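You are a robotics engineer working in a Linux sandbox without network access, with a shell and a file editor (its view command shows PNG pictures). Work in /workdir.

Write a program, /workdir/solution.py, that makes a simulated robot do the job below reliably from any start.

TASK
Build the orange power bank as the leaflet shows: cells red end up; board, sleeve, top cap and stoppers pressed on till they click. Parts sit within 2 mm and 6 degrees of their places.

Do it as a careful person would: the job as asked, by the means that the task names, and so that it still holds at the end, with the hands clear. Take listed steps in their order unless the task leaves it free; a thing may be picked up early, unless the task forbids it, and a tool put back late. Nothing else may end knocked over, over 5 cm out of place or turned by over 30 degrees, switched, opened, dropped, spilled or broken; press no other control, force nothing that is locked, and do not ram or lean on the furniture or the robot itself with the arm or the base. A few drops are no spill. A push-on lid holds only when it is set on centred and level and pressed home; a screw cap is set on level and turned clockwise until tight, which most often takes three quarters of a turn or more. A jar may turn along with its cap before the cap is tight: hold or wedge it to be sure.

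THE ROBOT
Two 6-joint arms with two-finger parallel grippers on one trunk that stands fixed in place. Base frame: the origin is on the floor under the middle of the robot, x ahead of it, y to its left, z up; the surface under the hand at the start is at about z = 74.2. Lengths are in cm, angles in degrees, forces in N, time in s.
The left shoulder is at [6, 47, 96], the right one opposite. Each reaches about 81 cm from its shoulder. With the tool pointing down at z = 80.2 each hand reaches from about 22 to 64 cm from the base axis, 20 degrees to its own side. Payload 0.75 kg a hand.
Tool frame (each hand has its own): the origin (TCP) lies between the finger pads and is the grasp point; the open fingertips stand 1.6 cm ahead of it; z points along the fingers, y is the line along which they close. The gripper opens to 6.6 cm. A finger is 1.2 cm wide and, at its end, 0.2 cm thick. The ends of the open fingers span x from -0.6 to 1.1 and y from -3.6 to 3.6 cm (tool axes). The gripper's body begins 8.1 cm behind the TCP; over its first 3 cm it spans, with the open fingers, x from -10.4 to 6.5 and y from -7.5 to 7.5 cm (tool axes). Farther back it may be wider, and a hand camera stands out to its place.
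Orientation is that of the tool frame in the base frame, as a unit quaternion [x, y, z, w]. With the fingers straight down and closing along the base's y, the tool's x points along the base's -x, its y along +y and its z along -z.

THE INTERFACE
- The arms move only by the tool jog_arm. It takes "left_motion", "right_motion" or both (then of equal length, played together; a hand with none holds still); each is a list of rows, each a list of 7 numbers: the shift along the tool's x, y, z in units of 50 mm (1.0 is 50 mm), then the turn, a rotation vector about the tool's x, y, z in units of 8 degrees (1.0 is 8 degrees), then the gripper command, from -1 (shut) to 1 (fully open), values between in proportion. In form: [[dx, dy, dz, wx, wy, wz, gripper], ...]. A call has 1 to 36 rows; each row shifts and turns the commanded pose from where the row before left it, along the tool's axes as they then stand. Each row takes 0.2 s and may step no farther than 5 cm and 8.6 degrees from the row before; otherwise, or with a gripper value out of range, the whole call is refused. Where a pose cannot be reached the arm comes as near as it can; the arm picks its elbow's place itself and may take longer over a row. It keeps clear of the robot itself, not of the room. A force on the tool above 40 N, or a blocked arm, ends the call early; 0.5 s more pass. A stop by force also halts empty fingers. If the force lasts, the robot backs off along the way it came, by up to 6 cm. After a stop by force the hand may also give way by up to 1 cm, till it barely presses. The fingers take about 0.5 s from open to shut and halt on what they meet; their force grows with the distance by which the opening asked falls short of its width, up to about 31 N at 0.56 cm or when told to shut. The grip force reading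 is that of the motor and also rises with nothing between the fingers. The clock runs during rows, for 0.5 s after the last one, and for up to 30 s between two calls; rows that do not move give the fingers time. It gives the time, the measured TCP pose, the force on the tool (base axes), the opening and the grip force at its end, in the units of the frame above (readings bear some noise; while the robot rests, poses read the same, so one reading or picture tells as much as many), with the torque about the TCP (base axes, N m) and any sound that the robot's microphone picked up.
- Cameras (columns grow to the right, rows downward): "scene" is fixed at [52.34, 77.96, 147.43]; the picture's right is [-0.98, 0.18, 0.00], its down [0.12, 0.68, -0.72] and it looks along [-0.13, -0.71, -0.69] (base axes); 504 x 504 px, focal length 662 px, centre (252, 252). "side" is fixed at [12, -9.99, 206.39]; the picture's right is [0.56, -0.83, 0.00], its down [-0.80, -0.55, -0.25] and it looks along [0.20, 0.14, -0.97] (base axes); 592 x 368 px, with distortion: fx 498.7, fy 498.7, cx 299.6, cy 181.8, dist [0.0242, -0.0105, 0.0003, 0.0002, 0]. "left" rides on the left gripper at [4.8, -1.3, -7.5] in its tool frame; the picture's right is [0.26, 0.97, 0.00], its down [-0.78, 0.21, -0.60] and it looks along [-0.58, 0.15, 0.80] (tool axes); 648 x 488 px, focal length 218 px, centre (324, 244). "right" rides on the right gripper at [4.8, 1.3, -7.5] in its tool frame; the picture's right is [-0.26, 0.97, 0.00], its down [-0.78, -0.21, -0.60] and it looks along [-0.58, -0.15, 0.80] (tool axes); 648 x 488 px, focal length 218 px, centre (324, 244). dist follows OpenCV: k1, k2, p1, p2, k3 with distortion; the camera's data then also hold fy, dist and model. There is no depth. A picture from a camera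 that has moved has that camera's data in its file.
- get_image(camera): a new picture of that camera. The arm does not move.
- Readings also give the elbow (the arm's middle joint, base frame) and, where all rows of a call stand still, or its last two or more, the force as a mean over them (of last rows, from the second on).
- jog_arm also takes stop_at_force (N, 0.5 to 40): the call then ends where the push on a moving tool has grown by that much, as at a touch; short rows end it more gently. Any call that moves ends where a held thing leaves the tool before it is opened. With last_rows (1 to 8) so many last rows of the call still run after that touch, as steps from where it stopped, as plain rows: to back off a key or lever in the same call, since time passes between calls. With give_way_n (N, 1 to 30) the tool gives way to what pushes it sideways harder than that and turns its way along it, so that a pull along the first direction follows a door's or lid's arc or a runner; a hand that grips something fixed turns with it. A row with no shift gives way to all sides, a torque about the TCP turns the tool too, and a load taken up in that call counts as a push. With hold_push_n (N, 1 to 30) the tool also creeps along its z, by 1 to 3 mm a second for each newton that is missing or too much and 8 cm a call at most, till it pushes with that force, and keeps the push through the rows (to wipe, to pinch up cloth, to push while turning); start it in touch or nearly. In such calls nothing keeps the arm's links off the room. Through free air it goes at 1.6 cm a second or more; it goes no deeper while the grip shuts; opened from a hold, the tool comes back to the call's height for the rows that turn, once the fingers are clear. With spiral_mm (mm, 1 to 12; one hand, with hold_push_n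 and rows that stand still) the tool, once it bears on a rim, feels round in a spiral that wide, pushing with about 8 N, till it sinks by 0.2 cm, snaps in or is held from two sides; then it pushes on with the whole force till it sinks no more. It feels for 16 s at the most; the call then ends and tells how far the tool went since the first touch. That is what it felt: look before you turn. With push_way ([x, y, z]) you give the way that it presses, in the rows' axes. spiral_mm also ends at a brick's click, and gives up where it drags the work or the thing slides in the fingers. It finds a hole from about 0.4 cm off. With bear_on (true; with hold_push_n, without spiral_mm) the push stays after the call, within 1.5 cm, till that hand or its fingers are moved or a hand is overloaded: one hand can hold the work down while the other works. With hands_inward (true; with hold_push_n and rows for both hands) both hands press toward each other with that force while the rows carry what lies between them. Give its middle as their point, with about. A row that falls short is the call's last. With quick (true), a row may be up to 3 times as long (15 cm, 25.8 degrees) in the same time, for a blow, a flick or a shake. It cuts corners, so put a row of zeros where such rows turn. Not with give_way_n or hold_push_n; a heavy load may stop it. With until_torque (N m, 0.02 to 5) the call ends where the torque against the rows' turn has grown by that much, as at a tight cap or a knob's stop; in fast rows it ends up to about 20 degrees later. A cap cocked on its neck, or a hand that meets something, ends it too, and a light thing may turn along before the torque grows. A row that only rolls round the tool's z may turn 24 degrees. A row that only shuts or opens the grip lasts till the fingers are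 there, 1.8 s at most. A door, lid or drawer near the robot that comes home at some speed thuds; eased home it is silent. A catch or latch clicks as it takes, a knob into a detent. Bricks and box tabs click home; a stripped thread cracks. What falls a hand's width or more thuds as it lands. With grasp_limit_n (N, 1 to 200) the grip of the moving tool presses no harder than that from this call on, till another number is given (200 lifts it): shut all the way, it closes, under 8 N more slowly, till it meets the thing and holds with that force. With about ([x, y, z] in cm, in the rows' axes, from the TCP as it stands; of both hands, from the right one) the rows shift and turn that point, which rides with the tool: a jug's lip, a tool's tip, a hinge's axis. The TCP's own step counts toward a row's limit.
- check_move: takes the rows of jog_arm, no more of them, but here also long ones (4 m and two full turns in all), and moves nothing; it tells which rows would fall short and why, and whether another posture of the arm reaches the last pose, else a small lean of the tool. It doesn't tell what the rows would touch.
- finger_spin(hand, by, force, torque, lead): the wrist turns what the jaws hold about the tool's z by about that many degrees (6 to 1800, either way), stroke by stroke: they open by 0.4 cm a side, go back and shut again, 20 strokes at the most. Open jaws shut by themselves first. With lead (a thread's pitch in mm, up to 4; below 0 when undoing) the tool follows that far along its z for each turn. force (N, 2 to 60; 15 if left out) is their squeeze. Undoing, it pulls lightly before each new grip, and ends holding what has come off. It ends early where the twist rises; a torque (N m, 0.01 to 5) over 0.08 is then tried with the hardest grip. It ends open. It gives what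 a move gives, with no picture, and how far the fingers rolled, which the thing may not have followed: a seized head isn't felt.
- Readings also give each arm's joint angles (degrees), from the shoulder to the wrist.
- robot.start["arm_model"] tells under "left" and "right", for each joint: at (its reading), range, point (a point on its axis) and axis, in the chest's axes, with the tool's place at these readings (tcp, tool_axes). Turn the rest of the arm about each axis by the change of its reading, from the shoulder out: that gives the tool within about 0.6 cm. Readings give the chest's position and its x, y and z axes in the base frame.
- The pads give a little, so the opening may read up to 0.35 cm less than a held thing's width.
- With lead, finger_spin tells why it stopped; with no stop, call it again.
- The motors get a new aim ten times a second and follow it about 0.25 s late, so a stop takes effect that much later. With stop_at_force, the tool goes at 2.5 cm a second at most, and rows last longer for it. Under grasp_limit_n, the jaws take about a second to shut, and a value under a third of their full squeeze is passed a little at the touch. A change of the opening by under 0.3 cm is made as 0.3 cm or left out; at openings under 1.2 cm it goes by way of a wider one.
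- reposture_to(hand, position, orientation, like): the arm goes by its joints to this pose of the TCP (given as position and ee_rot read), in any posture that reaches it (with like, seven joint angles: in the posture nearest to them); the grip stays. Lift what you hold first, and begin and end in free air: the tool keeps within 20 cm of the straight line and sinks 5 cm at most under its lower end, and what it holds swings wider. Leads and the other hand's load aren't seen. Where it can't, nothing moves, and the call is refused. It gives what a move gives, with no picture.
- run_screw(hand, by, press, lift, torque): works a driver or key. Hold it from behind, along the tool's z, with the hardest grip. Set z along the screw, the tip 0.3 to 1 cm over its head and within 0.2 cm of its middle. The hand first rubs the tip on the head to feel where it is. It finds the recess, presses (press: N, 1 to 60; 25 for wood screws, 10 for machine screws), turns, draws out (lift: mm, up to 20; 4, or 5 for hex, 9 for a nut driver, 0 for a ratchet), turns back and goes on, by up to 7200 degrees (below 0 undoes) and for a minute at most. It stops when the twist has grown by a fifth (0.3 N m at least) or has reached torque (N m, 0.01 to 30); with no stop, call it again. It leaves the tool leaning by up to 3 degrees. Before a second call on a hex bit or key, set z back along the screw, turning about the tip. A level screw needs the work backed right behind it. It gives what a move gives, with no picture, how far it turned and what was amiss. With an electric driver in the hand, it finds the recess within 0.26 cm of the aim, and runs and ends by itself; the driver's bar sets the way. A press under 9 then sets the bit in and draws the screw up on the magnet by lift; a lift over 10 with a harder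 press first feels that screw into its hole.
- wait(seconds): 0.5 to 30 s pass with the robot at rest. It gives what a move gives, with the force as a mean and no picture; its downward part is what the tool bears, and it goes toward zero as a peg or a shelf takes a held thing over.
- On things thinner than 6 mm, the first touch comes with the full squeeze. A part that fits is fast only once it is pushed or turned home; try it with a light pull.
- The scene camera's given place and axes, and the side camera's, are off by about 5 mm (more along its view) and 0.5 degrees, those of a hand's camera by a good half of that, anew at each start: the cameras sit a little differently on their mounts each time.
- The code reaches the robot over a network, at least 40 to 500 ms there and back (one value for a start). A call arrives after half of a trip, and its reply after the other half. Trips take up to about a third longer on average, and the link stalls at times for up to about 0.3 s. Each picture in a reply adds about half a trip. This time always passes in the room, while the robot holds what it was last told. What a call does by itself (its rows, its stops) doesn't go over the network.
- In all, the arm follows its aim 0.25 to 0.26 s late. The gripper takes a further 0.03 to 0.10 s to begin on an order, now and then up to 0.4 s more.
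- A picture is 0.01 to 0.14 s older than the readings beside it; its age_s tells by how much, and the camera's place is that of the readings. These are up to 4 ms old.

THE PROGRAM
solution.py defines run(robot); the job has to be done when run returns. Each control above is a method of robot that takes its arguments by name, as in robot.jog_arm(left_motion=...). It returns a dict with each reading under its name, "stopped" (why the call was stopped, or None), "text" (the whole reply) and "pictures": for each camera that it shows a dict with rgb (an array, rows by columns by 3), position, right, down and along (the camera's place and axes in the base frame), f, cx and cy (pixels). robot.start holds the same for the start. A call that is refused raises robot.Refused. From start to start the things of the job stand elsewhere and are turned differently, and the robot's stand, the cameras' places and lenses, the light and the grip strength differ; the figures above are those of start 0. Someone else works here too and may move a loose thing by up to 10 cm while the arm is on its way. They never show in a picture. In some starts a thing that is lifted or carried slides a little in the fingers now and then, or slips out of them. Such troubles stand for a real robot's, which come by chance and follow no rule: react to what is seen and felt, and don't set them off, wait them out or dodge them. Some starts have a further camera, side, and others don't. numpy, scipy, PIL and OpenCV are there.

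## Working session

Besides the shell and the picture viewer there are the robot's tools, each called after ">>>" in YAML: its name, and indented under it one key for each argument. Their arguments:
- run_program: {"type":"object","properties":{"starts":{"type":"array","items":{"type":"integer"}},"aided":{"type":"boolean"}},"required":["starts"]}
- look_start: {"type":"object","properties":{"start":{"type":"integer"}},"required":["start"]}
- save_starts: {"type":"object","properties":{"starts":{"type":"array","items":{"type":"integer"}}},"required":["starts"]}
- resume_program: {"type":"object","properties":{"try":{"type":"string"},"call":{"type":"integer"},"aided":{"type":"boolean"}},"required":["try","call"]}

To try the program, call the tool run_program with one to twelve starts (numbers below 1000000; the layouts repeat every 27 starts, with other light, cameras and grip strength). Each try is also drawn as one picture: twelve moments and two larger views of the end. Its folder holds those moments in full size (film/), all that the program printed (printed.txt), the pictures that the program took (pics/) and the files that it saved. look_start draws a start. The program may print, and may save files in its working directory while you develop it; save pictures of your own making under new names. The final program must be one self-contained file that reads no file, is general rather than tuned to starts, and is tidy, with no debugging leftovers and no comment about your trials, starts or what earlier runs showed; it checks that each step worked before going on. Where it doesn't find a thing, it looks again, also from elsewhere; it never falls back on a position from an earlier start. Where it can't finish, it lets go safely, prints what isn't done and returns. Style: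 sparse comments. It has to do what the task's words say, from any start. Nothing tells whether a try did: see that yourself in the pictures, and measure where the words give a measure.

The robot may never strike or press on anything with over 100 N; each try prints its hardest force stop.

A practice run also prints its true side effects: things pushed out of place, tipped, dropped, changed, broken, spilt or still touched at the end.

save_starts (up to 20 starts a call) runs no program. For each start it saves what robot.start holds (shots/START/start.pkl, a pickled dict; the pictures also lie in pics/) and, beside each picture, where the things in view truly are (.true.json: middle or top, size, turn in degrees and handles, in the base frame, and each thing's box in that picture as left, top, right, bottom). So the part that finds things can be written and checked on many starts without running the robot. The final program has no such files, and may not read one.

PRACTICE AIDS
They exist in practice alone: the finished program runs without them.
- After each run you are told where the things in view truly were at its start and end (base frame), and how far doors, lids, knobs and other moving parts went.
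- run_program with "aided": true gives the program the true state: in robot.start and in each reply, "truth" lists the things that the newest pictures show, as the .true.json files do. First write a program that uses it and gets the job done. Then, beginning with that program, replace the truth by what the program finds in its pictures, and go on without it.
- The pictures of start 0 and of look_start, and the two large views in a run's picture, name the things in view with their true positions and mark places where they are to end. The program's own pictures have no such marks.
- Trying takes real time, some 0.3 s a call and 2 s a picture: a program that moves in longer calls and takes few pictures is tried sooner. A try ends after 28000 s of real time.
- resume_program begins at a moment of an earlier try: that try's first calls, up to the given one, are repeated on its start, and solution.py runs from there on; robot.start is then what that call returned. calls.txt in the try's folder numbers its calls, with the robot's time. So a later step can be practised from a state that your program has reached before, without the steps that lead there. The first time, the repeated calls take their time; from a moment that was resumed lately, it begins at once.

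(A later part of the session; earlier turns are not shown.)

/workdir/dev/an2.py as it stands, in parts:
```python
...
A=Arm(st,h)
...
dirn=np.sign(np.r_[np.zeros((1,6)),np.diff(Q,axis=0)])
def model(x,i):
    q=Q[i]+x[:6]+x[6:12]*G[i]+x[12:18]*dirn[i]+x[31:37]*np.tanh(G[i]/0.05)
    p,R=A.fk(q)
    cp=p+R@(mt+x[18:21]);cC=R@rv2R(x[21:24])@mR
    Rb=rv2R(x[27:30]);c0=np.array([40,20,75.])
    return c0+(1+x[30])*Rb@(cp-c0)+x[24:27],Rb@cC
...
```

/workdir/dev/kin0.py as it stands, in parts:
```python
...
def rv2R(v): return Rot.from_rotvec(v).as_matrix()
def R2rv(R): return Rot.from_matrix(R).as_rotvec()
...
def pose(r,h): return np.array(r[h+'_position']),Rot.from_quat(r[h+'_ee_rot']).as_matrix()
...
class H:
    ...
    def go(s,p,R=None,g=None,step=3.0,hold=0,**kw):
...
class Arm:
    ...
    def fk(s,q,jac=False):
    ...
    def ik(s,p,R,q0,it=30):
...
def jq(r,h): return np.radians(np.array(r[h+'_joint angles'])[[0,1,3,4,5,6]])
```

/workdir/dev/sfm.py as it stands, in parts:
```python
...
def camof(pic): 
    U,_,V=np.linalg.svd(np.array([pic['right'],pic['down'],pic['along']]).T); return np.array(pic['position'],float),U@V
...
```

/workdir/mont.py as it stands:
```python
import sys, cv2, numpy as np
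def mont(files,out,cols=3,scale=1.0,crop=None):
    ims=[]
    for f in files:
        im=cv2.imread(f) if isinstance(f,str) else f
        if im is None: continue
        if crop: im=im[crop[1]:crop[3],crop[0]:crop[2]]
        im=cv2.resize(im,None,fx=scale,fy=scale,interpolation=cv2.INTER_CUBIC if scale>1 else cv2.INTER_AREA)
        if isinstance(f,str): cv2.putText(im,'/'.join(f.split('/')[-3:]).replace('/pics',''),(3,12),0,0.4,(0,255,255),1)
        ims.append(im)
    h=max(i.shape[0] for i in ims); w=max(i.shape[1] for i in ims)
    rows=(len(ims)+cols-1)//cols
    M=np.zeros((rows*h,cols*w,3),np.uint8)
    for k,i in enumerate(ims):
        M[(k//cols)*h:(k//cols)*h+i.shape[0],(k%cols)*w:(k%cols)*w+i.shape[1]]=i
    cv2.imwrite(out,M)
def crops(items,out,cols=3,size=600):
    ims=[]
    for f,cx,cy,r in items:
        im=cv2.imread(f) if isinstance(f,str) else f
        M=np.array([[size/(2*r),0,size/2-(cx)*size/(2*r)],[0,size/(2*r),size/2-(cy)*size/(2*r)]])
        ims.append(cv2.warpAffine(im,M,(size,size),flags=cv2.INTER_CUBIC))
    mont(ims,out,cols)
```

```bash
cd /workdir; cat > dev/an3.py <<'E'
import sys; sys.path.insert(0,'/workdir/dev'); sys.path.insert(0,'/workdir')
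from sfm import *
from scipy.optimize import least_squares
np.set_printoptions(precision=2,suppress=True,linewidth=170)
run=sys.argv[1];h='left'
L=[l for l in pickle.load(open(f'runs/{run}/log.pkl','rb')) if l['cam']==h];st=pickle.load(open(f'runs/{run}/start.pkl','rb'))
P,C,X,ci,pi,uv,e=pickle.load(open(f'runs/{run}/ba_{h}.pkl','rb'))
cells=np.array([[*t['centre'][:2],80.7] for t in L[0]['truth'] if t['name']=='lithium cell'])
obs=[[] for c in cells]
for i,l in enumerate(L):
    im=l['pic']['rgb'].astype(np.float32);hsv=cv2.cvtColor(l['pic']['rgb'],cv2.COLOR_RGB2HSV)
    g=((hsv[...,0]>60)&(hsv[...,0]<92)&(hsv[...,1]>70)&(hsv[...,2]>35))|(((hsv[...,0]<8)|(hsv[...,0]>175))&(hsv[...,1]>130))
    g=cv2.morphologyEx(g.astype(np.uint8),cv2.MORPH_CLOSE,np.ones((2,2)))
    cs,hi=cv2.findContours(g,cv2.RETR_CCOMP,cv2.CHAIN_APPROX_NONE)
    for c,hh in zip(cs,hi[0]):
        if hh[3]<0 or len(c)<30: continue
        el=cv2.fitEllipse(c)
        if abs(cv2.contourArea(c)/(np.pi*el[1][0]*el[1][1]/4)-1)>0.04: continue
        u=np.array(el[0])-0.5;d=C[i]@np.r_[(u-[323.5,243.5])/F,1]
        w=P[i]+d*(80.7-P[i][2])/d[2];k=np.argmin(np.linalg.norm(cells-w,axis=1))
        if np.linalg.norm(cells[k]-w)<2.5: obs[k].append((P[i],d/np.linalg.norm(d)))
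Y=[];Z=[]
for k,o in enumerate(obs):
    if len(o)<3: continue
    w=np.ones(len(o))
    for it in range(10):
        Ms=[np.eye(3)-np.outer(d,d) for p,d in o];x=np.linalg.solve(sum(a*M for a,M in zip(w,Ms)),sum(a*M@p for a,M,(p,d) in zip(w,Ms,o)))
        r=np.array([np.linalg.norm(M@(x-p)) for M,(p,d) in zip(Ms,o)]);w=1/(1+(r/.05)**2)
    print(len(o),x,cells[k],np.median(r));Y.append(x);Z.append(cells[k])
Y=np.array(Y);Z=np.array(Z);my,mz=Y.mean(0),Z.mean(0)
R=Rot.align_vectors(Z-mz,Y-my)[0].as_matrix();s=np.sqrt(((Z-mz)**2).sum()/((Y-my)**2).sum())
print(s,np.degrees(R2rv(R)),(s*(Y-my)@R.T+mz-Z))
P=s*(P-my)@R.T+mz;C=R@C;X=s*(X-my)@R.T+mz
good=np.bincount(pi,e<0.7)>=6;Xg=X[good];m=(Xg[:,0]>25)&(Xg[:,0]<58)&(Xg[:,1]>-30)&(Xg[:,1]<42)&(Xg[:,2]<78)&(Xg[:,2]>73);print(np.histogram(Xg[m,2],np.arange(73.5,77,.1))[0])
pickle.dump((P,C,X),open(f'runs/{run}/true_{h}.pkl','wb'))
p,R=pose(st,h);cp,cC=camof(st['pictures'][h]);mt=R.T@(cp-p);mR=R.T@cC
for i,l in enumerate(L[:26]):
    cp,cC=camof(l['pic']);R=cC@mR.T;p=cp-R@mt;Rt=C[i]@mR.T;pt=P[i]-Rt@mt
    print(np.degrees(jq(l['read'],h)).round(0),'dp',pt-p,'dcam',P[i]-cp,'dR',np.degrees(R2rv(Rt@R.T)),'tool',np.degrees(R2rv(R.T@Rt)))
E
timeout 500 python3 dev/an3.py 006_start0 > /tmp/a & timeout 500 python3 dev/an3.py 006_start8; wait; cat /tmp/a
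```

```text
3 [41.81 32.42 81.95] [43.  32.2 80.7] 0.01753426546632942
5 [37.86 17.78 81.73] [38.7 16.2 80.7] 0.005049411031395221
1.0927608920284662 [ 45.6  169.47   1.31] [[0. 0. 0.]
 [0. 0. 0.]]
[0 0 0 0 0 0 0 0 0 0 0 0 0 0 0 0 0 0 0 0 0 0 0 0 0 0 0 0 0 0 0 0 0 0]
[ 10.  -1. 130.   8.  36.  80.] dp [ 10.45  -2.97 -14.8 ] dcam [ 12.32  -3.44 -30.3 ] dR [ 46.11 170.38   0.48] tool [-176.11   -6.63   -9.77]
[ 40. -19. 135. -19.  55.  90.] dp [ 25.89  -7.97 -26.68] dcam [ 33.26  -9.73 -38.18] dR [ 45.04 172.32   2.41] tool [-141.49  104.4    28.49]
[ 44. -14. 128. -14.  50. 132.] dp [ 19.27  -6.08 -29.76] dcam [ 21.53  -6.45 -44.81] dR [ 45.16 172.17   2.59] tool [-177.27  -16.29    0.04]
[ 40.  -6. 128.   4.  52.  61.] dp [ 24.07  -7.33 -19.47] dcam [ 31.25  -9.03 -34.5 ] dR [ 45.97 171.13   2.55] tool [-111.39  136.51  -19.07]
[ 16.  -1. 114.   6.  56. -50.] dp [  5.79  -1.97 -28.17] dcam [ 16.67  -4.84 -40.19] dR [ 45.83 170.51   0.82] tool [128.88 119.32 -18.13]
[ 33.  16. 111.   8.  31.  -8.] dp [ -6.63   1.5  -12.65] dcam [  7.48  -2.29 -22.33] dR [ 46.49 170.74   0.91] tool [ 53.9  165.26 -33.13]
[ 16.   4. 121.  18.  46.  38.] dp [  7.3   -2.22 -17.38] dcam [ 14.75  -4.17 -32.63] dR [ 46.45 170.33   0.99] tool [-131.14  111.17  -40.19]
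[ 16.   4. 120.  18.  47.  38.] dp [  6.3   -1.95 -17.9 ] dcam [ 13.76  -3.91 -33.14] dR [ 46.48 170.29   0.92] tool [-132.09  109.87  -40.51]
[ 16.   2. 124.  18.  46.  38.] dp [  9.38  -2.79 -17.42] dcam [ 16.75  -4.71 -32.71] dR [ 46.46 170.27   0.95] tool [-131.78  110.18  -40.56]
[ 14.   2. 123.  18.  46.  36.] dp [  8.69  -2.55 -17.95] dcam [ 16.15  -4.51 -33.19] dR [ 46.51 170.36   0.86] tool [-132.47  109.56  -40.44]
[ 18.   3. 122.  18.  46.  40.] dp [  7.66  -2.36 -18.01] dcam [ 15.07  -4.29 -33.3 ] dR [ 46.51 170.34   1.  ] tool [-131.94  109.91  -41.13]
[ 40.  32.  77. -18.  58. 101.] dp [-22.65   5.55 -17.88] dcam [-16.76   4.22 -30.01] dR [ 44.92 172.55   2.81] tool [-162.95   68.52   23.48]
[ 34.  19. 106.  17.  58.  -6.] dp [  7.42  -2.55 -10.06] dcam [ 15.88  -4.67 -25.18] dR [ 46.5  170.69   2.14] tool [ 47.27 165.47 -41.1 ]
[ 28.   2. 131.  -2.  35. -14.] dp [ 13.88  -4.21 -10.66] dcam [ 26.33  -7.5  -22.71] dR [ 46.36 170.8    1.26] tool [ 82.22 156.58  -6.72]
[ 16.  21.  88.  13.  71. -69.] dp [-10.     2.39 -25.07] dcam [ -3.5    0.76 -37.57] dR [ 45.57 170.4    1.49] tool [156.7   71.08 -38.85]
[  20.   24.   95.   18.   48. -115.] dp [-16.28   4.35 -14.43] dcam [-13.85   3.73 -26.02] dR [ 46.46 169.92   0.76] tool [162.69 -50.31 -45.1 ]
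[ 36.  14. 112. -32.  46. -85.] dp [ -2.14   0.09 -13.62] dcam [ -0.51  -0.12 -30.81] dR [ 45.25 172.14   2.15] tool [ 131.96 -109.6    47.54]
[  33.   28.   70.   -5.   72. -102.] dp [-20.59   5.11 -30.99] dcam [-20.34   5.25 -46.2 ] dR [ 44.53 171.65   2.29] tool [149.85 -94.86   0.08]
[  33.   30.   67.   -5.   73. -103.] dp [-22.67   5.68 -30.9 ] dcam [-22.41   5.82 -46.11] dR [ 44.48 171.63   2.31] tool [149.93 -94.67   0.05]
[  34.   28.   72.   -5.   71. -102.] dp [-19.51   4.82 -28.56] dcam [-19.6    5.06 -43.82] dR [ 44.62 171.64   2.41] tool [149.49 -95.45   0.8 ]
[  32.   28.   72.   -5.   71. -103.] dp [-20.38   5.05 -28.71] dcam [-20.43   5.26 -43.99] dR [ 44.58 171.56   2.29] tool [149.93 -94.59   1.31]
[  34.   29.   68.   -5.   73. -102.] dp [-21.23   5.28 -30.87] dcam [-21.06   5.45 -46.06] dR [ 44.49 171.7    2.38] tool [149.44 -95.57  -0.49]
[ 49.  -0. 113. -18.  64. -29.] dp [ 15.03  -4.84 -29.14] dcam [ 23.71  -6.9  -43.47] dR [ 45.12 172.54   2.52] tool [167.28  54.82  28.69]
[58. 16. 96. -6. 61. 36.] dp [ 12.06  -4.1  -22.06] dcam [ 23.88  -7.   -35.16] dR [ 45.51 172.62   2.86] tool [ 31.56 175.69  -3.31]
[ 43.  -1. 126.  14.  39.  31.] dp [ 17.18  -5.23 -19.27] dcam [ 28.82  -8.26 -32.48] dR [ 46.58 170.98   1.81] tool [-44.71 163.91 -50.43]
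[ 55.   5. 113. -13.  56.  64.] dp [ 17.69  -5.62 -20.96] dcam [ 28.74  -8.31 -33.44] dR [ 45.51 172.76   3.04] tool [-50.29 171.09  11.27]
7 [54.89 26.53 80.11] [55.4 26.2 80.7] 0.017251686922592806
7 [54.43 20.59 80.39] [55.2 20.1 80.7] 0.00558586937101605
4 [46.19 39.63 81.11] [46.3 39.5 80.7] 0.021906109315209917
26 [30.87 28.63 81.03] [30.8 27.9 80.7] 0.021134751088295704
13 [41.63 21.61 80.57] [42.  20.9 80.7] 0.025547756849236495
1.025570791268757 [-1.77 -1.54  1.13] [[ 0.09  0.   -0.26]
 [-0.07  0.02  0.2 ]
 [-0.02 -0.02  0.1 ]
 [ 0.   -0.01 -0.04]
 [-0.01  0.    0.01]]
[ 0  0  0  0  0  2  1  4 13 17 16 13 15 14 34 28 23 17 42 31 23 26 13  9 22 48 76 21  6  3  2  4  6 21]
[ 10.  -1. 130.   8.  36.  80.] dp [-0.12 -0.04  0.2 ] dcam [-0.18  0.14  0.27] dR [-1.69 -1.34  1.8 ] tool [ 1.82  0.82 -1.98]
[ 39. -18. 135. -19.  55.  90.] dp [-0.33 -0.37  0.02] dcam [-0.33 -0.24  0.13] dR [-2.23 -0.85  1.14] tool [ 1.79  0.59 -1.86]
[ 45. -14. 128. -14.  50. 133.] dp [-0.35 -0.38  0.19] dcam [-0.35 -0.1   0.34] dR [-2.45 -0.6   1.15] tool [ 1.02  1.79 -1.86]
[ 40.  -6. 128.   4.  52.  61.] dp [-0.23 -0.35  0.14] dcam [-0.27 -0.26  0.13] dR [-1.6  -0.83  1.7 ] tool [ 1.82 -0.31 -1.66]
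[ 16.  -1. 114.   7.  56. -51.] dp [-0.19 -0.15  0.2 ] dcam [-0.5  -0.17 -0.02] dR [-1.15 -1.54  1.75] tool [-1.21 -1.6  -1.66]
[ 33.  16. 111.   8.  30.  -9.] dp [-0.14 -0.21  0.44] dcam [-0.34 -0.28  0.22] dR [-1.6  -1.04  1.79] tool [-0.04 -1.88 -1.82]
[ 16.   4. 121.  19.  46.  37.] dp [-0.08 -0.15  0.2 ] dcam [-0.17 -0.16  0.15] dR [-0.97 -1.04  1.95] tool [ 1.5  -0.87 -1.69]
[ 15.   4. 120.  19.  47.  37.] dp [-0.14 -0.16  0.23] dcam [-0.24 -0.19  0.17] dR [-0.86 -1.12  1.96] tool [ 1.45 -0.99 -1.67]
[ 16.   2. 123.  19.  46.  38.] dp [-0.11 -0.15  0.21] dcam [-0.2  -0.16  0.16] dR [-0.95 -1.08  1.95] tool [ 1.5  -0.9  -1.67]
[ 14.   2. 123.  19.  47.  36.] dp [-0.09 -0.11  0.23] dcam [-0.18 -0.13  0.18] dR [-0.92 -1.04  1.93] tool [ 1.45 -0.89 -1.67]
[ 18.   3. 122.  18.  46.  40.] dp [-0.13 -0.14  0.23] dcam [-0.22 -0.15  0.18] dR [-0.99 -1.04  1.92] tool [ 1.52 -0.83 -1.66]
[ 40.  32.  78. -18.  58. 102.] dp [-0.33 -0.41  0.37] dcam [-0.32 -0.26  0.5 ] dR [-2.28 -0.87  1.12] tool [ 1.65  0.95 -1.89]
[ 34.  19. 106.  17.  58.  -6.] dp [-0.13 -0.3   0.21] dcam [-0.38 -0.29  0.09] dR [-0.98 -1.12  1.92] tool [ 0.35 -1.88 -1.5 ]
[ 28.   1. 131.  -2.  35. -14.] dp [-0.16 -0.27  0.19] dcam [-0.39 -0.28 -0.03] dR [-1.56 -1.32  1.73] tool [-0.14 -1.9  -1.88]
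[ 16.  20.  88.  13.  72. -69.] dp [-0.16 -0.19  0.26] dcam [-0.52 -0.16  0.13] dR [-0.82 -1.45  1.88] tool [-1.64 -1.18 -1.49]
[  20.   24.   95.   18.   48. -114.] dp [-0.07 -0.13  0.4 ] dcam [-0.45  0.02  0.26] dR [-1.26 -1.38  2.05] tool [-2.16  0.28 -1.72]
[ 36.  14. 112. -31.  46. -86.] dp [-0.3  -0.43  0.21] dcam [-0.53 -0.08  0.11] dR [-2.35 -1.25  0.94] tool [-1.99 -0.33 -1.97]
[  34.   28.   69.   -5.   72. -102.] dp [-0.21 -0.27  0.4 ] dcam [-0.5   0.02  0.26] dR [-2.01 -1.38  1.32] tool [-2.23 -0.13 -1.64]
[  33.   30.   66.   -4.   73. -103.] dp [-0.23 -0.26  0.4 ] dcam [-0.52  0.02  0.26] dR [-1.99 -1.41  1.3 ] tool [-2.24 -0.1  -1.62]
[  34.   28.   71.   -5.   71. -102.] dp [-0.23 -0.26  0.39] dcam [-0.52  0.03  0.26] dR [-2.   -1.39  1.34] tool [-2.25 -0.14 -1.63]
[  32.   28.   71.   -5.   71. -103.] dp [-0.24 -0.29  0.37] dcam [-0.53 -0.01  0.25] dR [-1.95 -1.39  1.33] tool [-2.21 -0.12 -1.63]
[  34.   30.   67.   -5.   73. -102.] dp [-0.23 -0.25  0.4 ] dcam [-0.52  0.04  0.27] dR [-2.01 -1.35  1.3 ] tool [-2.22 -0.15 -1.61]
[ 49.  -1. 113. -17.  64. -29.] dp [-0.39 -0.36  0.16] dcam [-0.61 -0.17 -0.06] dR [-2.15 -1.07  1.18] tool [-0.76 -1.83 -1.81]
[58. 16. 96. -7. 62. 36.] dp [-0.43 -0.36  0.29] dcam [-0.52 -0.28  0.19] dR [-2.01 -0.56  1.43] tool [ 1.35 -1.32 -1.69]
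[ 43.  -1. 126.  14.  38.  31.] dp [-0.21 -0.27  0.31] dcam [-0.33 -0.29  0.21] dR [-1.5  -0.72  1.85] tool [ 1.23 -1.35 -1.69]
[ 55.   5. 114. -12.  56.  64.] dp [-0.43 -0.39  0.22] dcam [-0.46 -0.31  0.21] dR [-2.13 -0.56  1.35] tool [ 1.83 -0.46 -1.76]/workdir/dev/an3.py:31: UserWarning: Optimal rotation is not uniquely or poorly defined for the given sets of vectors.
  R=Rot.align_vectors(Z-mz,Y-my)[0].as_matrix();s=np.sqrt(((Z-mz)**2).sum()/((Y-my)**2).sum())
```

```bash
cd /workdir; python3 - <<'E'
s=open('dev/an2.py').read()
s=s[:s.index('def model')]
s+='''
Js=np.array([A.fk(q,True)[2] for q in Q]);FK=[A.fk(q) for q in Q];p0=np.array([f[0] for f in FK]);R0=np.array([f[1] for f in FK])
def model(x):
    dq=x[:6]+x[6:12]*G+x[12:18]*dirn+x[44:50]*np.tanh(G/0.05)
    dq2=x[31:37]+x[37:43]*G+x[43]*dq
    p=p0+np.einsum('nij,nj->ni',Js[:,:3],dq2);R=Rot.from_rotvec(np.einsum('nij,nj->ni',Js[:,3:],dq)).as_matrix()@R0
    cp=p+R@(mt+x[18:21]);cC=R@rv2R(x[21:24])@mR
    Rb=rv2R(x[27:30]);c0=np.array([40,20,75.])
    return c0+(1+x[30])*(cp-c0)@Rb.T+x[24:27],Rb@cC
def res(x,free):
    xx=np.zeros(50);xx[free]=x
    a,B=model(xx);r=np.c_[(P-a)*30,np.degrees(Rot.from_matrix(C@B.transpose(0,2,1)).as_rotvec())*20]
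    return np.r_[np.ravel(r),xx[:18]*10,xx[18:21]*2,xx[21:24]*100,xx[31:43]*10,xx[44:]*10]
r_=lambda a,b:list(range(a,b))
base=r_(18,31)+r_(0,6)
for name,free in [('rot',base),('rot+alpha',base+[43]),('rot+alpha+flex',base+[43]+r_(6,12)),('rot+pos',base+r_(31,37)),('rot+pos+flex',base+r_(6,12)+r_(31,43)),('all',r_(0,50))]:
    s=least_squares(res,np.zeros(len(free)),args=(free,),loss='soft_l1',max_nfev=60,x_scale='jac')
    xx=np.zeros(50);xx[free]=s.x;r=s.fun[:6*len(L)].reshape(-1,6)/[30,30,30,20,20,20]
    print(name,round(s.cost),'mad',(1.48*np.median(np.abs(r),0)*10),'\\n  off',np.degrees(xx[:6]),'flex',np.degrees(xx[6:12]),'bl',np.degrees(xx[12:18]),'gb',np.degrees(xx[44:]),'\\n  pos',np.degrees(xx[31:37]),np.degrees(xx[37:43]),xx[43],'\\n  mount',xx[18:21],np.degrees(xx[21:24]),'base',xx[24:27],np.degrees(xx[27:30]),xx[30]*100)
'''
open('dev/an4.py','w').write(s)
E
timeout 500 python3 dev/an4.py 006_start0 > /tmp/a & timeout 500 python3 dev/an4.py 006_start8; wait; cat /tmp/a
```

```text
[ 4.81 -1.18 -7.44] [ 0.26  0.97 -0.   -0.78  0.21 -0.59 -0.57  0.15  0.8 ]
pic-read [-0.07 -0.06  0.16  0.04 -0.12 -0.14] [0.11 0.16 0.26 0.12 0.15 0.17]
rot 920 mad [1.54 0.95 1.15 0.57 0.69 0.31] 
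  off [-0.63 -0.06 -0.06  1.87 -1.79 -1.66] flex [0. 0. 0. 0. 0. 0.] bl [0. 0. 0. 0. 0. 0.] gb [0. 0. 0. 0. 0. 0.] 
  pos [0. 0. 0. 0. 0. 0.] [0. 0. 0. 0. 0. 0.] 0.0 
  mount [-0.02 -0.13 -0.51] [-0.14  0.19  0.09] base [-1.19  0.97  0.97] [ 2.01  2.62 -0.02] -7.457535601582521
rot+alpha 276 mad [0.3  0.29 0.31 0.62 0.87 0.29] 
  off [-1.35  0.06 -0.16  1.79 -1.85 -1.95] flex [0. 0. 0. 0. 0. 0.] bl [0. 0. 0. 0. 0. 0.] gb [0. 0. 0. 0. 0. 0.] 
  pos [0. 0. 0. 0. 0. 0.] [0. 0. 0. 0. 0. 0.] 0.9875348476310338 
  mount [ 0.04 -0.09  0.05] [-0.15  0.19 -0.09] base [-2.1   1.04  1.64] [ 1.95  2.71 -0.61] -8.455700422951418
rot+alpha+flex 261 mad [0.3  0.29 0.33 0.52 0.75 0.29] 
  off [ 0.8  -0.18 -0.16  1.77 -1.85 -2.39] flex [0.   0.02 0.05 0.05 0.12 0.59] bl [0. 0. 0. 0. 0. 0.] gb [0. 0. 0. 0. 0. 0.] 
  pos [0. 0. 0. 0. 0. 0.] [0. 0. 0. 0. 0. 0.] 1.057280594835341 
  mount [ 0.03 -0.12  0.09] [-0.15  0.19 -0.5 ] base [-1.16  2.2   1.66] [1.94 2.68 1.59] -8.427157378283209
rot+pos 270 mad [0.29 0.28 0.31 0.59 0.85 0.3 ] 
  off [-1.37 -0.07 -0.07  1.79 -1.83 -1.83] flex [0. 0. 0. 0. 0. 0.] bl [0. 0. 0. 0. 0. 0.] gb [0. 0. 0. 0. 0. 0.] 
  pos [-1.31  0.02  0.01  1.74 -2.12  0.  ] [0. 0. 0. 0. 0. 0.] 0.0 
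  mount [ 0.05 -0.08  0.08] [-0.15  0.19  0.04] base [-2.1   1.05  1.73] [ 1.95  2.71 -0.62] -8.522780233639772
rot+pos+flex 238 mad [0.29 0.27 0.28 0.49 0.66 0.28] 
  off [ 1.33 -0.44 -0.44  1.8  -1.81 -1.66] flex [-0.    0.02  0.22 -0.03 -0.01  0.57] bl [0. 0. 0. 0. 0. 0.] gb [0. 0. 0. 0. 0. 0.] 
  pos [ 1.39 -0.09  0.11  1.84 -1.9  -0.01] [-0.    0.02 -0.07 -0.38 -0.38 -0.  ] 0.0 
  mount [ 0.07 -0.07 -0.03] [-0.15  0.19  0.2 ] base [-0.98  2.52  1.58] [1.97 2.67 2.07] -8.604649224602113
all 235 mad [0.29 0.27 0.27 0.48 0.72 0.27] 
  off [ 0.88 -0.21 -0.27  1.79 -1.8  -1.65] flex [-0.    0.02  0.24 -0.04 -0.01 -1.95] bl [-0.   -0.01 -0.01 -0.   -0.01 -0.01] gb [-0.   -0.21 -0.27 -0.   -0.01  0.14] 
  pos [ 1.68 -0.42 -0.34  3.34 -3.42 -0.01] [-0.    0.03  0.13 -0.35 -0.39 -0.  ] -0.8409702950250629 
  mount [ 0.07 -0.07 -0.03] [-0.15  0.19  0.2 ] base [-1.16  2.27  1.58] [1.96 2.69 1.62] -8.583818332449155
[ 4.81 -1.21 -7.4 ] [ 0.25  0.97 -0.   -0.78  0.2  -0.6  -0.58  0.15  0.8 ]
pic-read [-0.09 -0.07  0.08 -0.    0.01 -0.07] [0.06 0.08 0.12 0.09 0.08 0.07]
rot 479 mad [0.73 0.43 0.78 0.56 0.44 0.25] 
  off [-0.28 -0.07 -0.07  0.45 -1.41  1.37] flex [0. 0. 0. 0. 0. 0.] bl [0. 0. 0. 0. 0. 0.] gb [0. 0. 0. 0. 0. 0.] 
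  pos [0. 0. 0. 0. 0. 0.] [0. 0. 0. 0. 0. 0.] 0.0 
  mount [-0.02 -0.04 -0.35] [-0.2   0.13  0.09] base [-0.6   0.49 -0.16] [ 1.31  1.33 -1.28] -1.8639423034035092
rot+alpha 212 mad [0.26 0.25 0.24 0.49 0.55 0.26] 
  off [-1.05 -0.4   0.15  0.45 -1.42  1.07] flex [0. 0. 0. 0. 0. 0.] bl [0. 0. 0. 0. 0. 0.] gb [0. 0. 0. 0. 0. 0.] 
  pos [0. 0. 0. 0. 0. 0.] [0. 0. 0. 0. 0. 0.] 0.9224245834880003 
  mount [ 0.01 -0.05 -0.  ] [-0.2   0.14 -0.2 ] base [-1.36  0.33  0.12] [ 1.37  1.42 -2.03] -2.621507797728543
rot+alpha+flex 205 mad [0.26 0.25 0.23 0.44 0.46 0.25] 
  off [ 1.9  -0.6   0.26  0.48 -1.4   0.8 ] flex [ 0.    0.02 -0.02 -0.13  0.14  0.19] bl [0. 0. 0. 0. 0. 0.] gb [0. 0. 0. 0. 0. 0.] 
  pos [0. 0. 0. 0. 0. 0.] [0. 0. 0. 0. 0. 0.] 1.0393424359111871 
  mount [ 0.01 -0.07  0.02] [-0.21  0.14 -0.46] base [-0.05  2.05  0.09] [1.43 1.45 0.92] -2.7250367734015466
rot+pos 209 mad [0.25 0.24 0.25 0.49 0.53 0.25] 
  off [ 0.76 -0.13 -0.13  0.47 -1.41  1.09] flex [0. 0. 0. 0. 0. 0.] bl [0. 0. 0. 0. 0. 0.] gb [0. 0. 0. 0. 0. 0.] 
  pos [ 0.87 -0.39  0.21  0.42 -1.42 -0.02] [0. 0. 0. 0. 0. 0.] 0.0 
  mount [ 0.01 -0.04  0.01] [-0.21  0.14 -0.17] base [-0.51  1.37  0.16] [ 1.4   1.42 -0.22] -2.660907889964241
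rot+pos+flex 195 mad [0.25 0.21 0.23 0.42 0.47 0.26] 
  off [ 3.38 -0.32 -0.32  0.5  -1.38  0.99] flex [-0.    0.    0.09 -0.17  0.06  0.18] bl [0. 0. 0. 0. 0. 0.] gb [0. 0. 0. 0. 0. 0.] 
  pos [ 3.49 -0.87  0.5   0.46 -1.12 -0.04] [ 0.    0.04 -0.13 -0.54 -0.63 -0.01] 0.0 
  mount [ 0.03 -0.06 -0.18] [-0.21  0.14 -0.28] base [ 0.59  2.93 -0.2 ] [1.46 1.44 2.37] -2.8182748708389767
all 186 mad [0.25 0.21 0.23 0.49 0.4  0.23] 
  off [ 3.19  0.09 -0.4   0.49 -1.37  1.  ] flex [ 0.    0.    0.07  0.02 -0.13 -2.02] bl [ 0.01  0.01  0.01 -0.01  0.   -0.01] gb [ 0.    0.09 -0.4  -0.03  0.04  0.12] 
  pos [ 5.19 -0.79  0.05  0.74 -1.93 -0.04] [ 0.    0.04 -0.09 -0.58 -0.56 -0.01] -0.5867757634767448 
  mount [ 0.03 -0.06 -0.17] [-0.21  0.15 -0.27] base [ 0.52  2.82 -0.2 ] [1.46 1.44 2.19] -2.799444958695879
```

```bash
cd /workdir; cat > /tmp/t.py <<'E'
import sys; sys.path.insert(0,'/workdir/dev')
from sfm import *
np.set_printoptions(precision=3,suppress=True,linewidth=170)
for run in ['006_start0','006_start8']:
    L=[l for l in pickle.load(open(f'runs/{run}/log.pkl','rb')) if l['cam']=='left']
    P,C,X,ci,pi,uv,e=pickle.load(open(f'runs/{run}/ba_left.pkl','rb'))
    P0=np.array([l['pic']['position'] for l in L])
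    M=np.linalg.lstsq(np.c_[P0-P0.mean(0),np.ones(len(P))],P,rcond=None)[0];print(M, P0.mean(0),P0.std(0))
    r=np.c_[P0-P0.mean(0),np.ones(len(P))]@M-P;print(r.std(0))
E
python3 /tmp/t.py
```

```text
[[ 0.978 -0.012 -0.018]
 [ 0.018  0.976  0.017]
 [ 0.021 -0.025  0.973]
 [35.545 26.029 98.66 ]] [35.543 26.029 98.758] [8.059 9.31  2.886]
[0.141 0.076 0.094]
[[ 0.925  0.014 -0.042]
 [ 0.001  0.919  0.025]
 [ 0.041 -0.04   0.916]
 [35.585 26.073 98.683]] [35.579 26.075 98.724] [8.072 9.316 2.892]
[0.101 0.056 0.159]
```

```bash
cd /workdir; cat > /tmp/t.py <<'E'
import sys; sys.path.insert(0,'/workdir/dev')
from sfm import *
np.set_printoptions(precision=3,suppress=True,linewidth=170)
for run in ['006_start0','006_start8']:
    Q,QC,G,Dq,xx,r=pickle.load(open(f'runs/{run}/fit.pkl','rb'))
    dq=np.degrees(np.diff(Q,axis=0));e=np.degrees(QC-Q)[1:];G=G[1:]
    for j in range(6):
        for sg in (1,-1):
            m=sg*dq[:,j]>1.0
            M=np.c_[np.ones(m.sum()),G[m,j]];c=np.linalg.lstsq(M,e[m,j],rcond=None)[0]
            print(j,sg,m.sum(),'mean %.2f sd %.2f'%(e[m,j].mean(),e[m,j].std()),c,'res %.3f'%(M@c-e[m,j]).std(),'G',G[m,j].min().round(2),G[m,j].max().round(2))
E
python3 /tmp/t.py
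cat > solution.py <<'E'
import sys; sys.path.insert(0,'/workdir/dev')
from kin0 import *
def run(robot):
    L=H(robot,'left');Rr=H(robot,'right')
    A=Arm(robot.start,'left')
    import builtins,kin0;kin0.print=lambda *a,**k:None
    Rr.go([20,-25,108],D)
    L.go([40,18,88],D,hold=3)
    q0,_=A.ik(L.p,L.R,jq(L.r,'left'))
    log=[]
    def cmd(dq,hold=0):
        r=L.go(*A.fk(q0+np.radians(dq)),hold=hold);log.append((q0+np.radians(dq),r))
    amp=np.array([1.5,2.5,2.5,2,2,2])
    for k in range(80):
        ph=(k/32+np.array([0,0,.5,.25,.1,.3])*min(1,k/8))%1
        cmd(amp*np.interp(ph,[0,.25,.75,1],[0,1,-1,0]))
    for s in (1,-1,1,-1):
        cmd(amp*s*2)
        for k in range(6): cmd(amp*s*2)
        log.append((q0+np.radians(amp*s*2),robot.wait(seconds=10)))
    pickle.dump((log,robot.start),open('log.pkl','wb'))
E
```

```text
0 1 52 mean -0.06 sd 0.22 [-0.055  0.   ] res 0.223 G 0.0 0.0
0 -1 42 mean -0.14 sd 0.20 [-0.144  0.   ] res 0.195 G 0.0 0.0
1 1 45 mean 0.67 sd 0.24 [ 0.912 -0.042] res 0.235 G 3.01 7.81
1 -1 42 mean -0.52 sd 0.37 [ 0.48  -0.213] res 0.266 G 2.45 7.47
2 1 43 mean 0.13 sd 0.27 [ 1.529 -0.455] res 0.245 G 2.56 3.49
2 -1 52 mean -0.88 sd 0.42 [ 0.059 -0.295] res 0.413 G 2.74 3.65
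3 1 37 mean 0.05 sd 0.43 [0.18  2.452] res 0.324 G -0.25 0.18
3 -1 33 mean 0.05 sd 0.45 [-0.073  1.643] res 0.399 G -0.19 0.27
4 1 37 mean 0.26 sd 0.29 [ 0.318 -0.76 ] res 0.287 G -0.12 0.26
4 -1 39 mean 0.04 sd 0.28 [0.004 0.267] res 0.278 G -0.08 0.34
5 1 49 mean 0.27 sd 0.45 [0.225 6.635] res 0.442 G -0.02 0.03
5 -1 42 mean 0.04 sd 0.44 [0.016 6.204] res 0.423 G -0.03 0.03
0 1 52 mean -0.01 sd 0.22 [-0.015  0.   ] res 0.219 G 0.0 0.0
0 -1 42 mean -0.11 sd 0.24 [-0.11  0.  ] res 0.244 G 0.0 0.0
1 1 45 mean 0.52 sd 0.26 [ 0.673 -0.027] res 0.254 G 3.02 7.86
1 -1 42 mean -0.55 sd 0.41 [ 0.645 -0.255] res 0.266 G 2.42 7.48
2 1 42 mean 0.06 sd 0.27 [ 1.034 -0.321] res 0.264 G 2.56 3.48
2 -1 52 mean -0.75 sd 0.47 [ 0.5   -0.393] res 0.464 G 2.73 3.65
3 1 35 mean 0.15 sd 0.44 [0.285 2.599] res 0.320 G -0.25 0.18
3 -1 34 mean 0.12 sd 0.45 [-0.037  2.099] res 0.362 G -0.19 0.27
4 1 38 mean 0.32 sd 0.33 [ 0.336 -0.268] res 0.328 G -0.12 0.26
4 -1 36 mean 0.02 sd 0.32 [ 0.031 -0.063] res 0.318 G -0.08 0.34
5 1 49 mean 0.24 sd 0.44 [0.199 6.392] res 0.428 G -0.02 0.03
5 -1 42 mean 0.02 sd 0.49 [ 0.018 -0.977] res 0.488 G -0.03 0.03
```

>>> run_program:
  starts: [0,8]

```text
start 0: the program ran to its end; ended at 168 s after 114 calls; force stops 0; side effects: none; picture: runs/007_start0/film.png
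truly, at the start (base frame, cm): cell carrier middle [31.9, -4.6, 75.4], turned 33.0 degrees; lithium cell middle [55.4, 36.9, 77.4], turned 174.0 degrees; lithium cell middle [55.4, 26.2, 77.4], turned 161.0 degrees; lithium cell middle [55.2, 20.1, 77.4], turned 93.0 degrees; lithium cell middle [46.3, 39.5, 77.4], turned 140.0 degrees; lithium cell middle [30.8, 27.9, 77.4], turned 52.0 degrees; lithium cell middle [42.0, 20.9, 77.4], turned -39.0 degrees; contact frame middle [50.4, -1.7, 74.8], turned -148.0 degrees; charger board middle [28.3, 10.7, 75.5], turned -25.0 degrees; case sleeve middle [54.3, 9.3, 76.8], turned 95.0 degrees; top cap middle [42.5, 9.8, 74.7], turned 162.0 degrees; dust stopper middle [41.7, -3.8, 74.8], turned 25.0 degrees; dust stopper middle [56.0, 16.1, 74.8], turned -92.0 degrees; upper cover middle [28.5, -14.0, 74.7], turned -90.0 degrees; back shell middle [45.5, -14.5, 75.1], turned -90.0 degrees; flex cable middle [40.0, -24.0, 74.8], turned -90.0 degrees
truly, at the end (base frame, cm): cell carrier middle [31.9, -4.6, 75.4], turned 33.0 degrees; lithium cell middle [55.4, 36.9, 77.4], turned 174.0 degrees; lithium cell middle [55.4, 26.2, 77.4], turned 161.0 degrees; lithium cell middle [55.2, 20.1, 77.4], turned 93.0 degrees; lithium cell middle [46.3, 39.5, 77.4], turned 140.0 degrees; lithium cell middle [30.8, 27.9, 77.4], turned 52.0 degrees; lithium cell middle [42.0, 20.9, 77.4], turned -39.0 degrees; contact frame middle [50.4, -1.7, 74.8], turned -148.0 degrees; charger board middle [28.3, 10.7, 75.5], turned -25.0 degrees; case sleeve middle [54.3, 9.3, 76.8], turned 95.0 degrees; top cap middle [42.5, 9.8, 74.7], turned 162.0 degrees; dust stopper middle [41.7, -3.8, 74.8], turned 25.0 degrees; dust stopper middle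 [56.0, 16.1, 74.8], turned -92.0 degrees; leaflet middle [73.7, 15.8, 87.3], turned -83.0 degrees; lower cover middle [28.5, -24.0, 74.7], turned -90.0 degrees; camera window middle [28.0, -31.0, 75.1], turned -90.0 degrees

start 8: the program ran to its end; ended at 135 s after 114 calls; force stops 0; side effects: none; picture: runs/007_start8/film.png
truly, at the start (base frame, cm): cell carrier middle [50.4, 9.6, 75.4], turned -52.0 degrees; lithium cell middle [58.8, 39.6, 77.4], turned -142.0 degrees; lithium cell middle [60.2, 33.9, 77.4], turned 102.0 degrees; lithium cell middle [58.5, 22.7, 77.4], turned -37.0 degrees; lithium cell middle [50.6, 40.2, 77.4], turned -23.0 degrees; lithium cell middle [43.0, 32.2, 77.4], turned 161.0 degrees; lithium cell middle [38.7, 16.2, 77.4], turned 135.0 degrees; contact frame middle [39.6, 8.7, 74.8], turned -117.0 degrees; charger board middle [36.3, 0.1, 75.7], turned -99.0 degrees; case sleeve middle [52.7, -2.3, 76.8], turned -55.0 degrees; top cap middle [35.7, 37.3, 74.7], turned 149.0 degrees; dust stopper middle [29.2, 24.6, 74.8], turned 90.0 degrees; dust stopper middle [58.1, 6.2, 74.8], turned -167.0 degrees; upper cover middle [33.5, -14.0, 74.7], turned -90.0 degrees; lower cover middle [33.5, -24.0, 74.7], turned -90.0 degrees; back shell middle [50.5, -14.5, 75.1], turned -90.0 degrees
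truly, at the end (base frame, cm): cell carrier middle [50.4, 9.6, 75.4], turned -52.0 degrees; lithium cell middle [58.8, 39.6, 77.4], turned -142.0 degrees; lithium cell middle [60.2, 33.9, 77.4], turned 102.0 degrees; lithium cell middle [58.5, 22.7, 77.4], turned -37.0 degrees; lithium cell middle [50.6, 40.2, 77.4], turned -23.0 degrees; lithium cell middle [43.0, 32.2, 77.4], turned 161.0 degrees; lithium cell middle [38.7, 16.2, 77.4], turned 135.0 degrees; contact frame middle [39.6, 8.7, 74.8], turned -117.0 degrees; charger board middle [36.3, 0.1, 75.7], turned -99.0 degrees; case sleeve middle [52.7, -2.3, 76.8], turned -55.0 degrees; top cap middle [35.7, 37.3, 74.7], turned 149.0 degrees; dust stopper middle [29.2, 24.6, 74.8], turned 90.0 degrees; dust stopper middle [58.1, 6.2, 74.8], turned -167.0 degrees; leaflet middle [78.0, 18.1, 87.3], turned -88.0 degrees; lower cover middle [33.5, -24.0, 74.7], turned -90.0 degrees; camera window middle [33.0, -31.0, 75.1], turned -90.0 degrees
```

```bash
cd /workdir; cat >> mont.py <<'E'
def plot(series,w=600,h=300,title='',pts=True):
    im=np.full((h,w,3),255,np.uint8)
    X=np.concatenate([np.asarray(s[0],float) for s in series]);Y=np.concatenate([np.asarray(s[1],float) for s in series])
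    x0,x1,y0,y1=X.min(),X.max()+1e-9,Y.min(),Y.max()+1e-9
    f=lambda x,y:(int(45+(x-x0)/(x1-x0)*(w-55)),int(h-20-(y-y0)/(y1-y0)*(h-40)))
    for t in np.linspace(0,1,5):
        y=y0+t*(y1-y0);cv2.line(im,f(x0,y),f(x1,y),(225,225,225));cv2.putText(im,'%.2f'%y,(0,f(x0,y)[1]+4),0,.38,(0,0,0))
        x=x0+t*(x1-x0);cv2.putText(im,'%.2f'%x,(f(x,y0)[0]-25,h-4),0,.38,(0,0,0))
    cols=[(200,0,0),(0,0,220),(0,150,0),(0,140,255),(150,0,150),(120,120,0)]
    for k,(x,y) in enumerate(series):
        P=[f(a,b) for a,b in zip(x,y)]
        cv2.polylines(im,[np.array(P)],False,cols[k%6],1,cv2.LINE_AA)
        if pts:
            for p in P: cv2.circle(im,p,2,cols[k%6],-1)
    cv2.putText(im,title,(60,12),0,.45,(0,0,0))
    return im
E
cat > /tmp/t.py <<'E'
import sys; sys.path.insert(0,'/workdir/dev')
from sfm import *
np.set_printoptions(precision=2,suppress=True,linewidth=170)
ims=[[] for _ in range(12)]
for run in ['007_start0','007_start8']:
    log,st=pickle.load(open(f'runs/{run}/log.pkl','rb'));A=Arm(st,'left')
    QC=np.degrees([l[0] for l in log]);Q=np.degrees([A.ik(*pose(l[1],'left'),jq(l[1],'left'))[0] for l in log]);Q1=np.degrees([jq(l[1],'left') for l in log])
    T=np.array([np.r_[l[1]['left_force'],np.array(l[1]['left_ft_torque'])*100]@A.fk(np.radians(q),True)[2]/100 for l,q in zip(log,Q)])
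    for j in range(6):
        ims[j]+=[(np.arange(len(Q)),(QC-Q)[:,j])]
        if run=='007_start0': ims[6+j]+=[(np.arange(len(Q)),QC[:,j]),(np.arange(len(Q)),Q[:,j])]
        print(j,np.polyfit((QC-Q)[:,j],T[:,j],1),np.corrcoef((QC-Q)[:,j],T[:,j])[0,1])
    print((Q-Q1).mean(0))
mont([plot(s,title=str(i%6)) for i,s in enumerate(ims)],'v/a.png',3)
E
python3 /tmp/t.py
```

```text
0 [-0.45  0.01] -0.3626068789166239
1 [-0.27  0.15] -0.22666157643714785
2 [-3.58  0.36] -0.8513742168718629
3 [-0.33  0.03] -0.5434281398914547
4 [1.38 0.22] 0.27895486892395144
5 [-0.09 -0.01] -0.4977124237326169
[ 0.01 -0.01  0.04 -0.01 -0.03  0.02]
0 [-0.3   0.04] -0.18012863822299444
1 [-0.31  0.17] -0.28286599348718516
2 [-3.5   0.08] -0.8423463234223248
3 [-0.36  0.02] -0.6305124859760787
4 [1.42 0.21] 0.31290221462946266
5 [-0.1  -0.01] -0.5935796854276837
[-0.02  0.01  0.03 -0.01 -0.05  0.  ]
```

View /workdir/v/a.png

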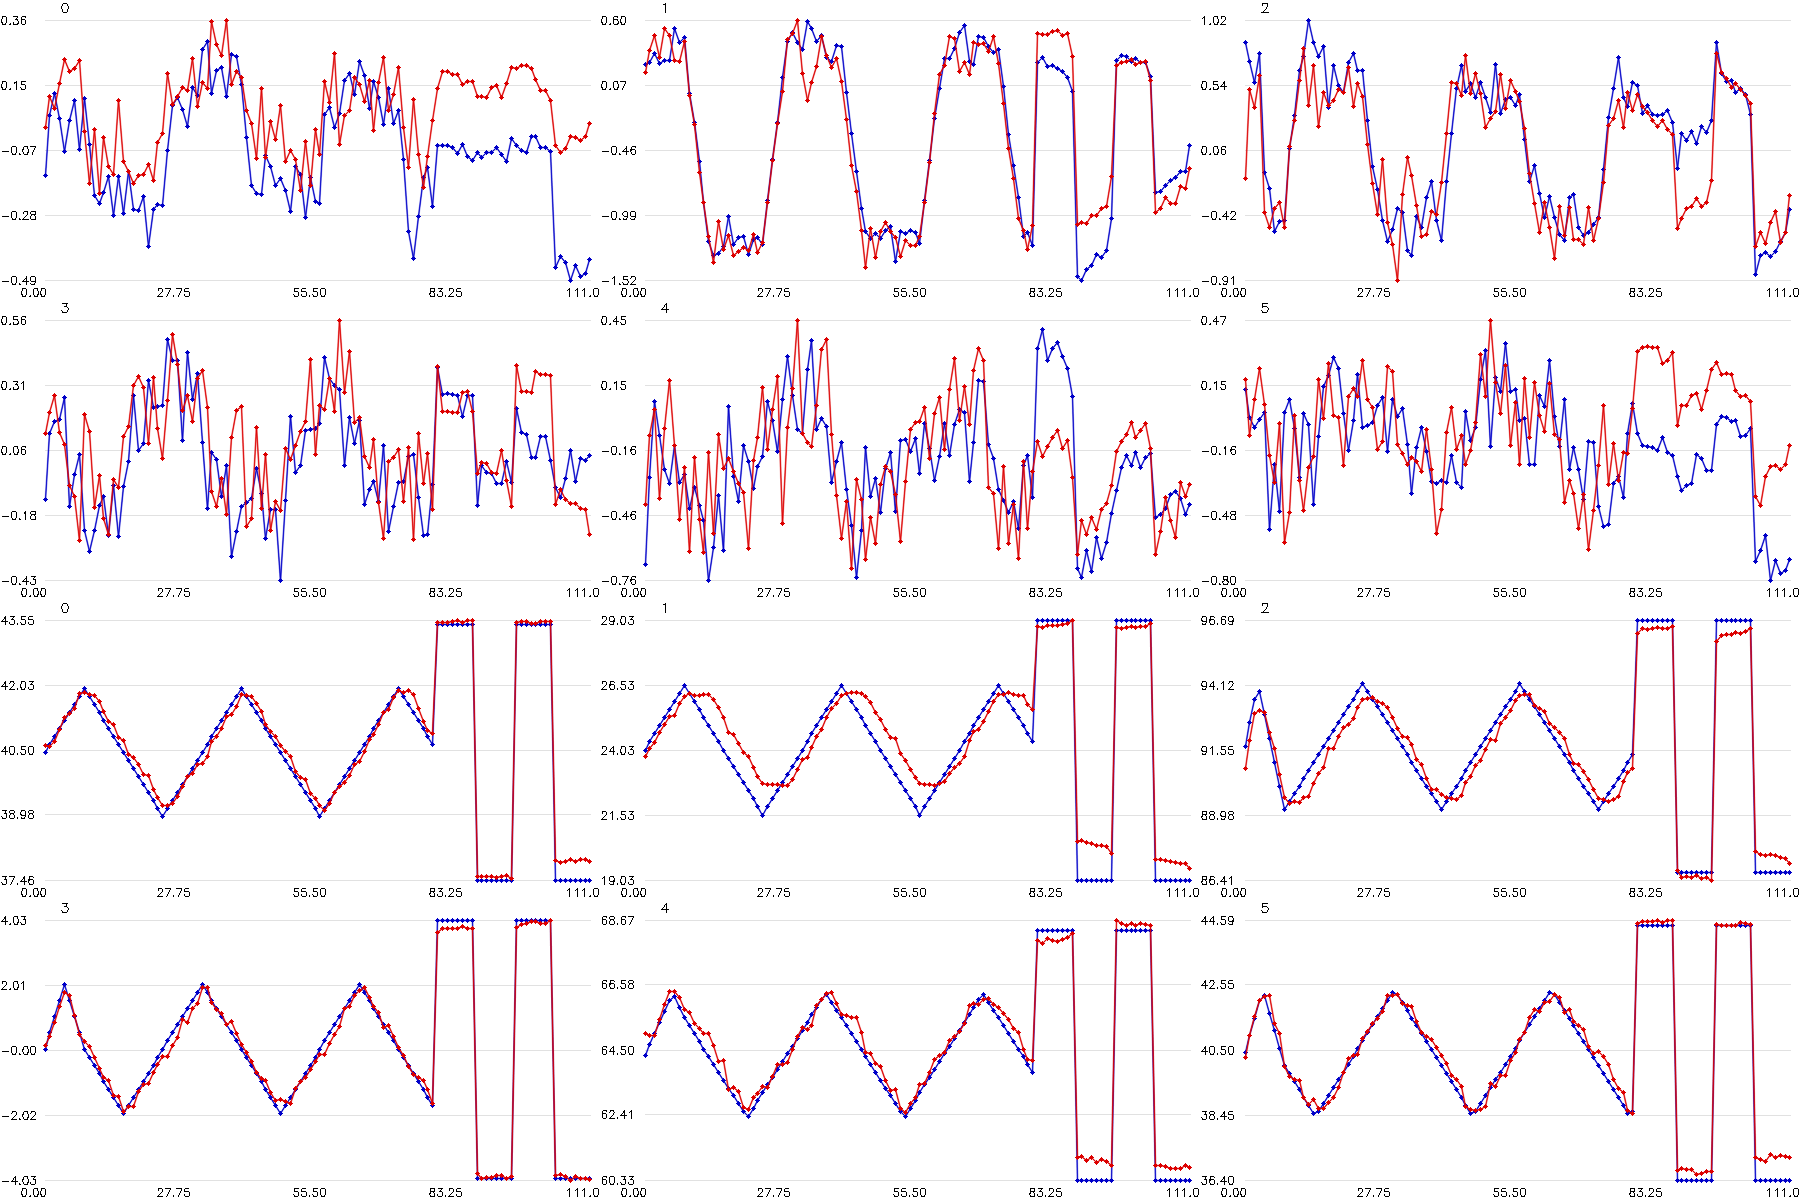

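```bash
cd /workdir; cat > /tmp/t.py <<'E'
import sys; sys.path.insert(0,'/workdir/dev')
from sfm import *
np.set_printoptions(precision=3,suppress=True,linewidth=170)
for run in ['006_start0','006_start8']:
    L=[l for l in pickle.load(open(f'runs/{run}/log.pkl','rb')) if l['cam']=='left']
    M=[];b=[];Ms=[];bs=[]
    for l in L:
        p,R=pose(l['read'],'left');cp,C=camof(l['pic']);M.append(np.c_[C,np.eye(3)]);b.append(cp-p)
    M=np.vstack(M);b=np.concatenate(b);x=np.linalg.lstsq(M,b,rcond=None)[0];print(x,(M@x-b).reshape(-1,3).std(0))
    RR=[R2rv(pose(l['read'],'left')[1].T@camof(l['pic'])[1]) for l in L];print(np.degrees(np.mean(RR,0)),np.degrees(np.std(RR,0)))
for h in ('left','right'):
  o=[]
  for s in range(27):
    st=pickle.load(open(f'shots/{s}/start.pkl','rb'));p,R=pose(st,h);cp,C=camof(st['pictures'][h]);o.append(np.r_[R.T@(cp-p),np.degrees(R2rv(R.T@C))])
  print(h,np.mean(o,0),np.std(o,0))
E
python3 /tmp/t.py
cat > solution.py <<'E'
import sys; sys.path.insert(0,'/workdir/dev')
from kin0 import *
def run(robot):
    L=H(robot,'left');Rr=H(robot,'right')
    A=Arm(robot.start,'left')
    import builtins,kin0;kin0.print=lambda *a,**k:None
    Rr.go([20,-25,108],D)
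    L.go([40,18,88],D,hold=3)
    q0,_=A.ik(L.p,L.R,jq(L.r,'left'))
    log=[]
    def cmd(dq,hold=0,n=1):
        p,R=A.fk(q0+np.radians(dq))
        r=L.go(p,R,hold=hold,step=np.linalg.norm(p-L.p)/(n-0.5)+1e-9);log.append((q0+np.radians(dq),r))
    one=np.ones(6)
    for rep in range(2):
        cmd(-3*one);cmd(-1*one)
        for k in range(40): cmd((-1+0.05*k)*one)
    cmd(-3*one);cmd(-1*one)
    for k in range(14): cmd((-1+0.3*k)*one,n=12)
    for k in range(12):
        cmd(-3*one);cmd(0*one,n=1 if k<6 else 15)
    pickle.dump((log,robot.start),open('log.pkl','wb'))
E
```

```text
[-0.006  0.447 -8.955  0.02   0.098 -0.036] [0.021 0.019 0.021]
[-31.17  -23.983  72.524] [0.071 0.068 0.069]
[-0.001  0.442 -8.953 -0.012  0.088 -0.032] [0.018 0.015 0.015]
[-31.13  -23.978  72.433] [0.061 0.081 0.066]
left [  4.839  -1.278  -7.417 -31.188 -23.957  72.429] [0.063 0.067 0.015 0.07  0.089 0.062]
right [  4.814   1.29   -7.442 -25.669 -33.345 100.836] [0.076 0.065 0.065 0.063 0.064 0.071]
```

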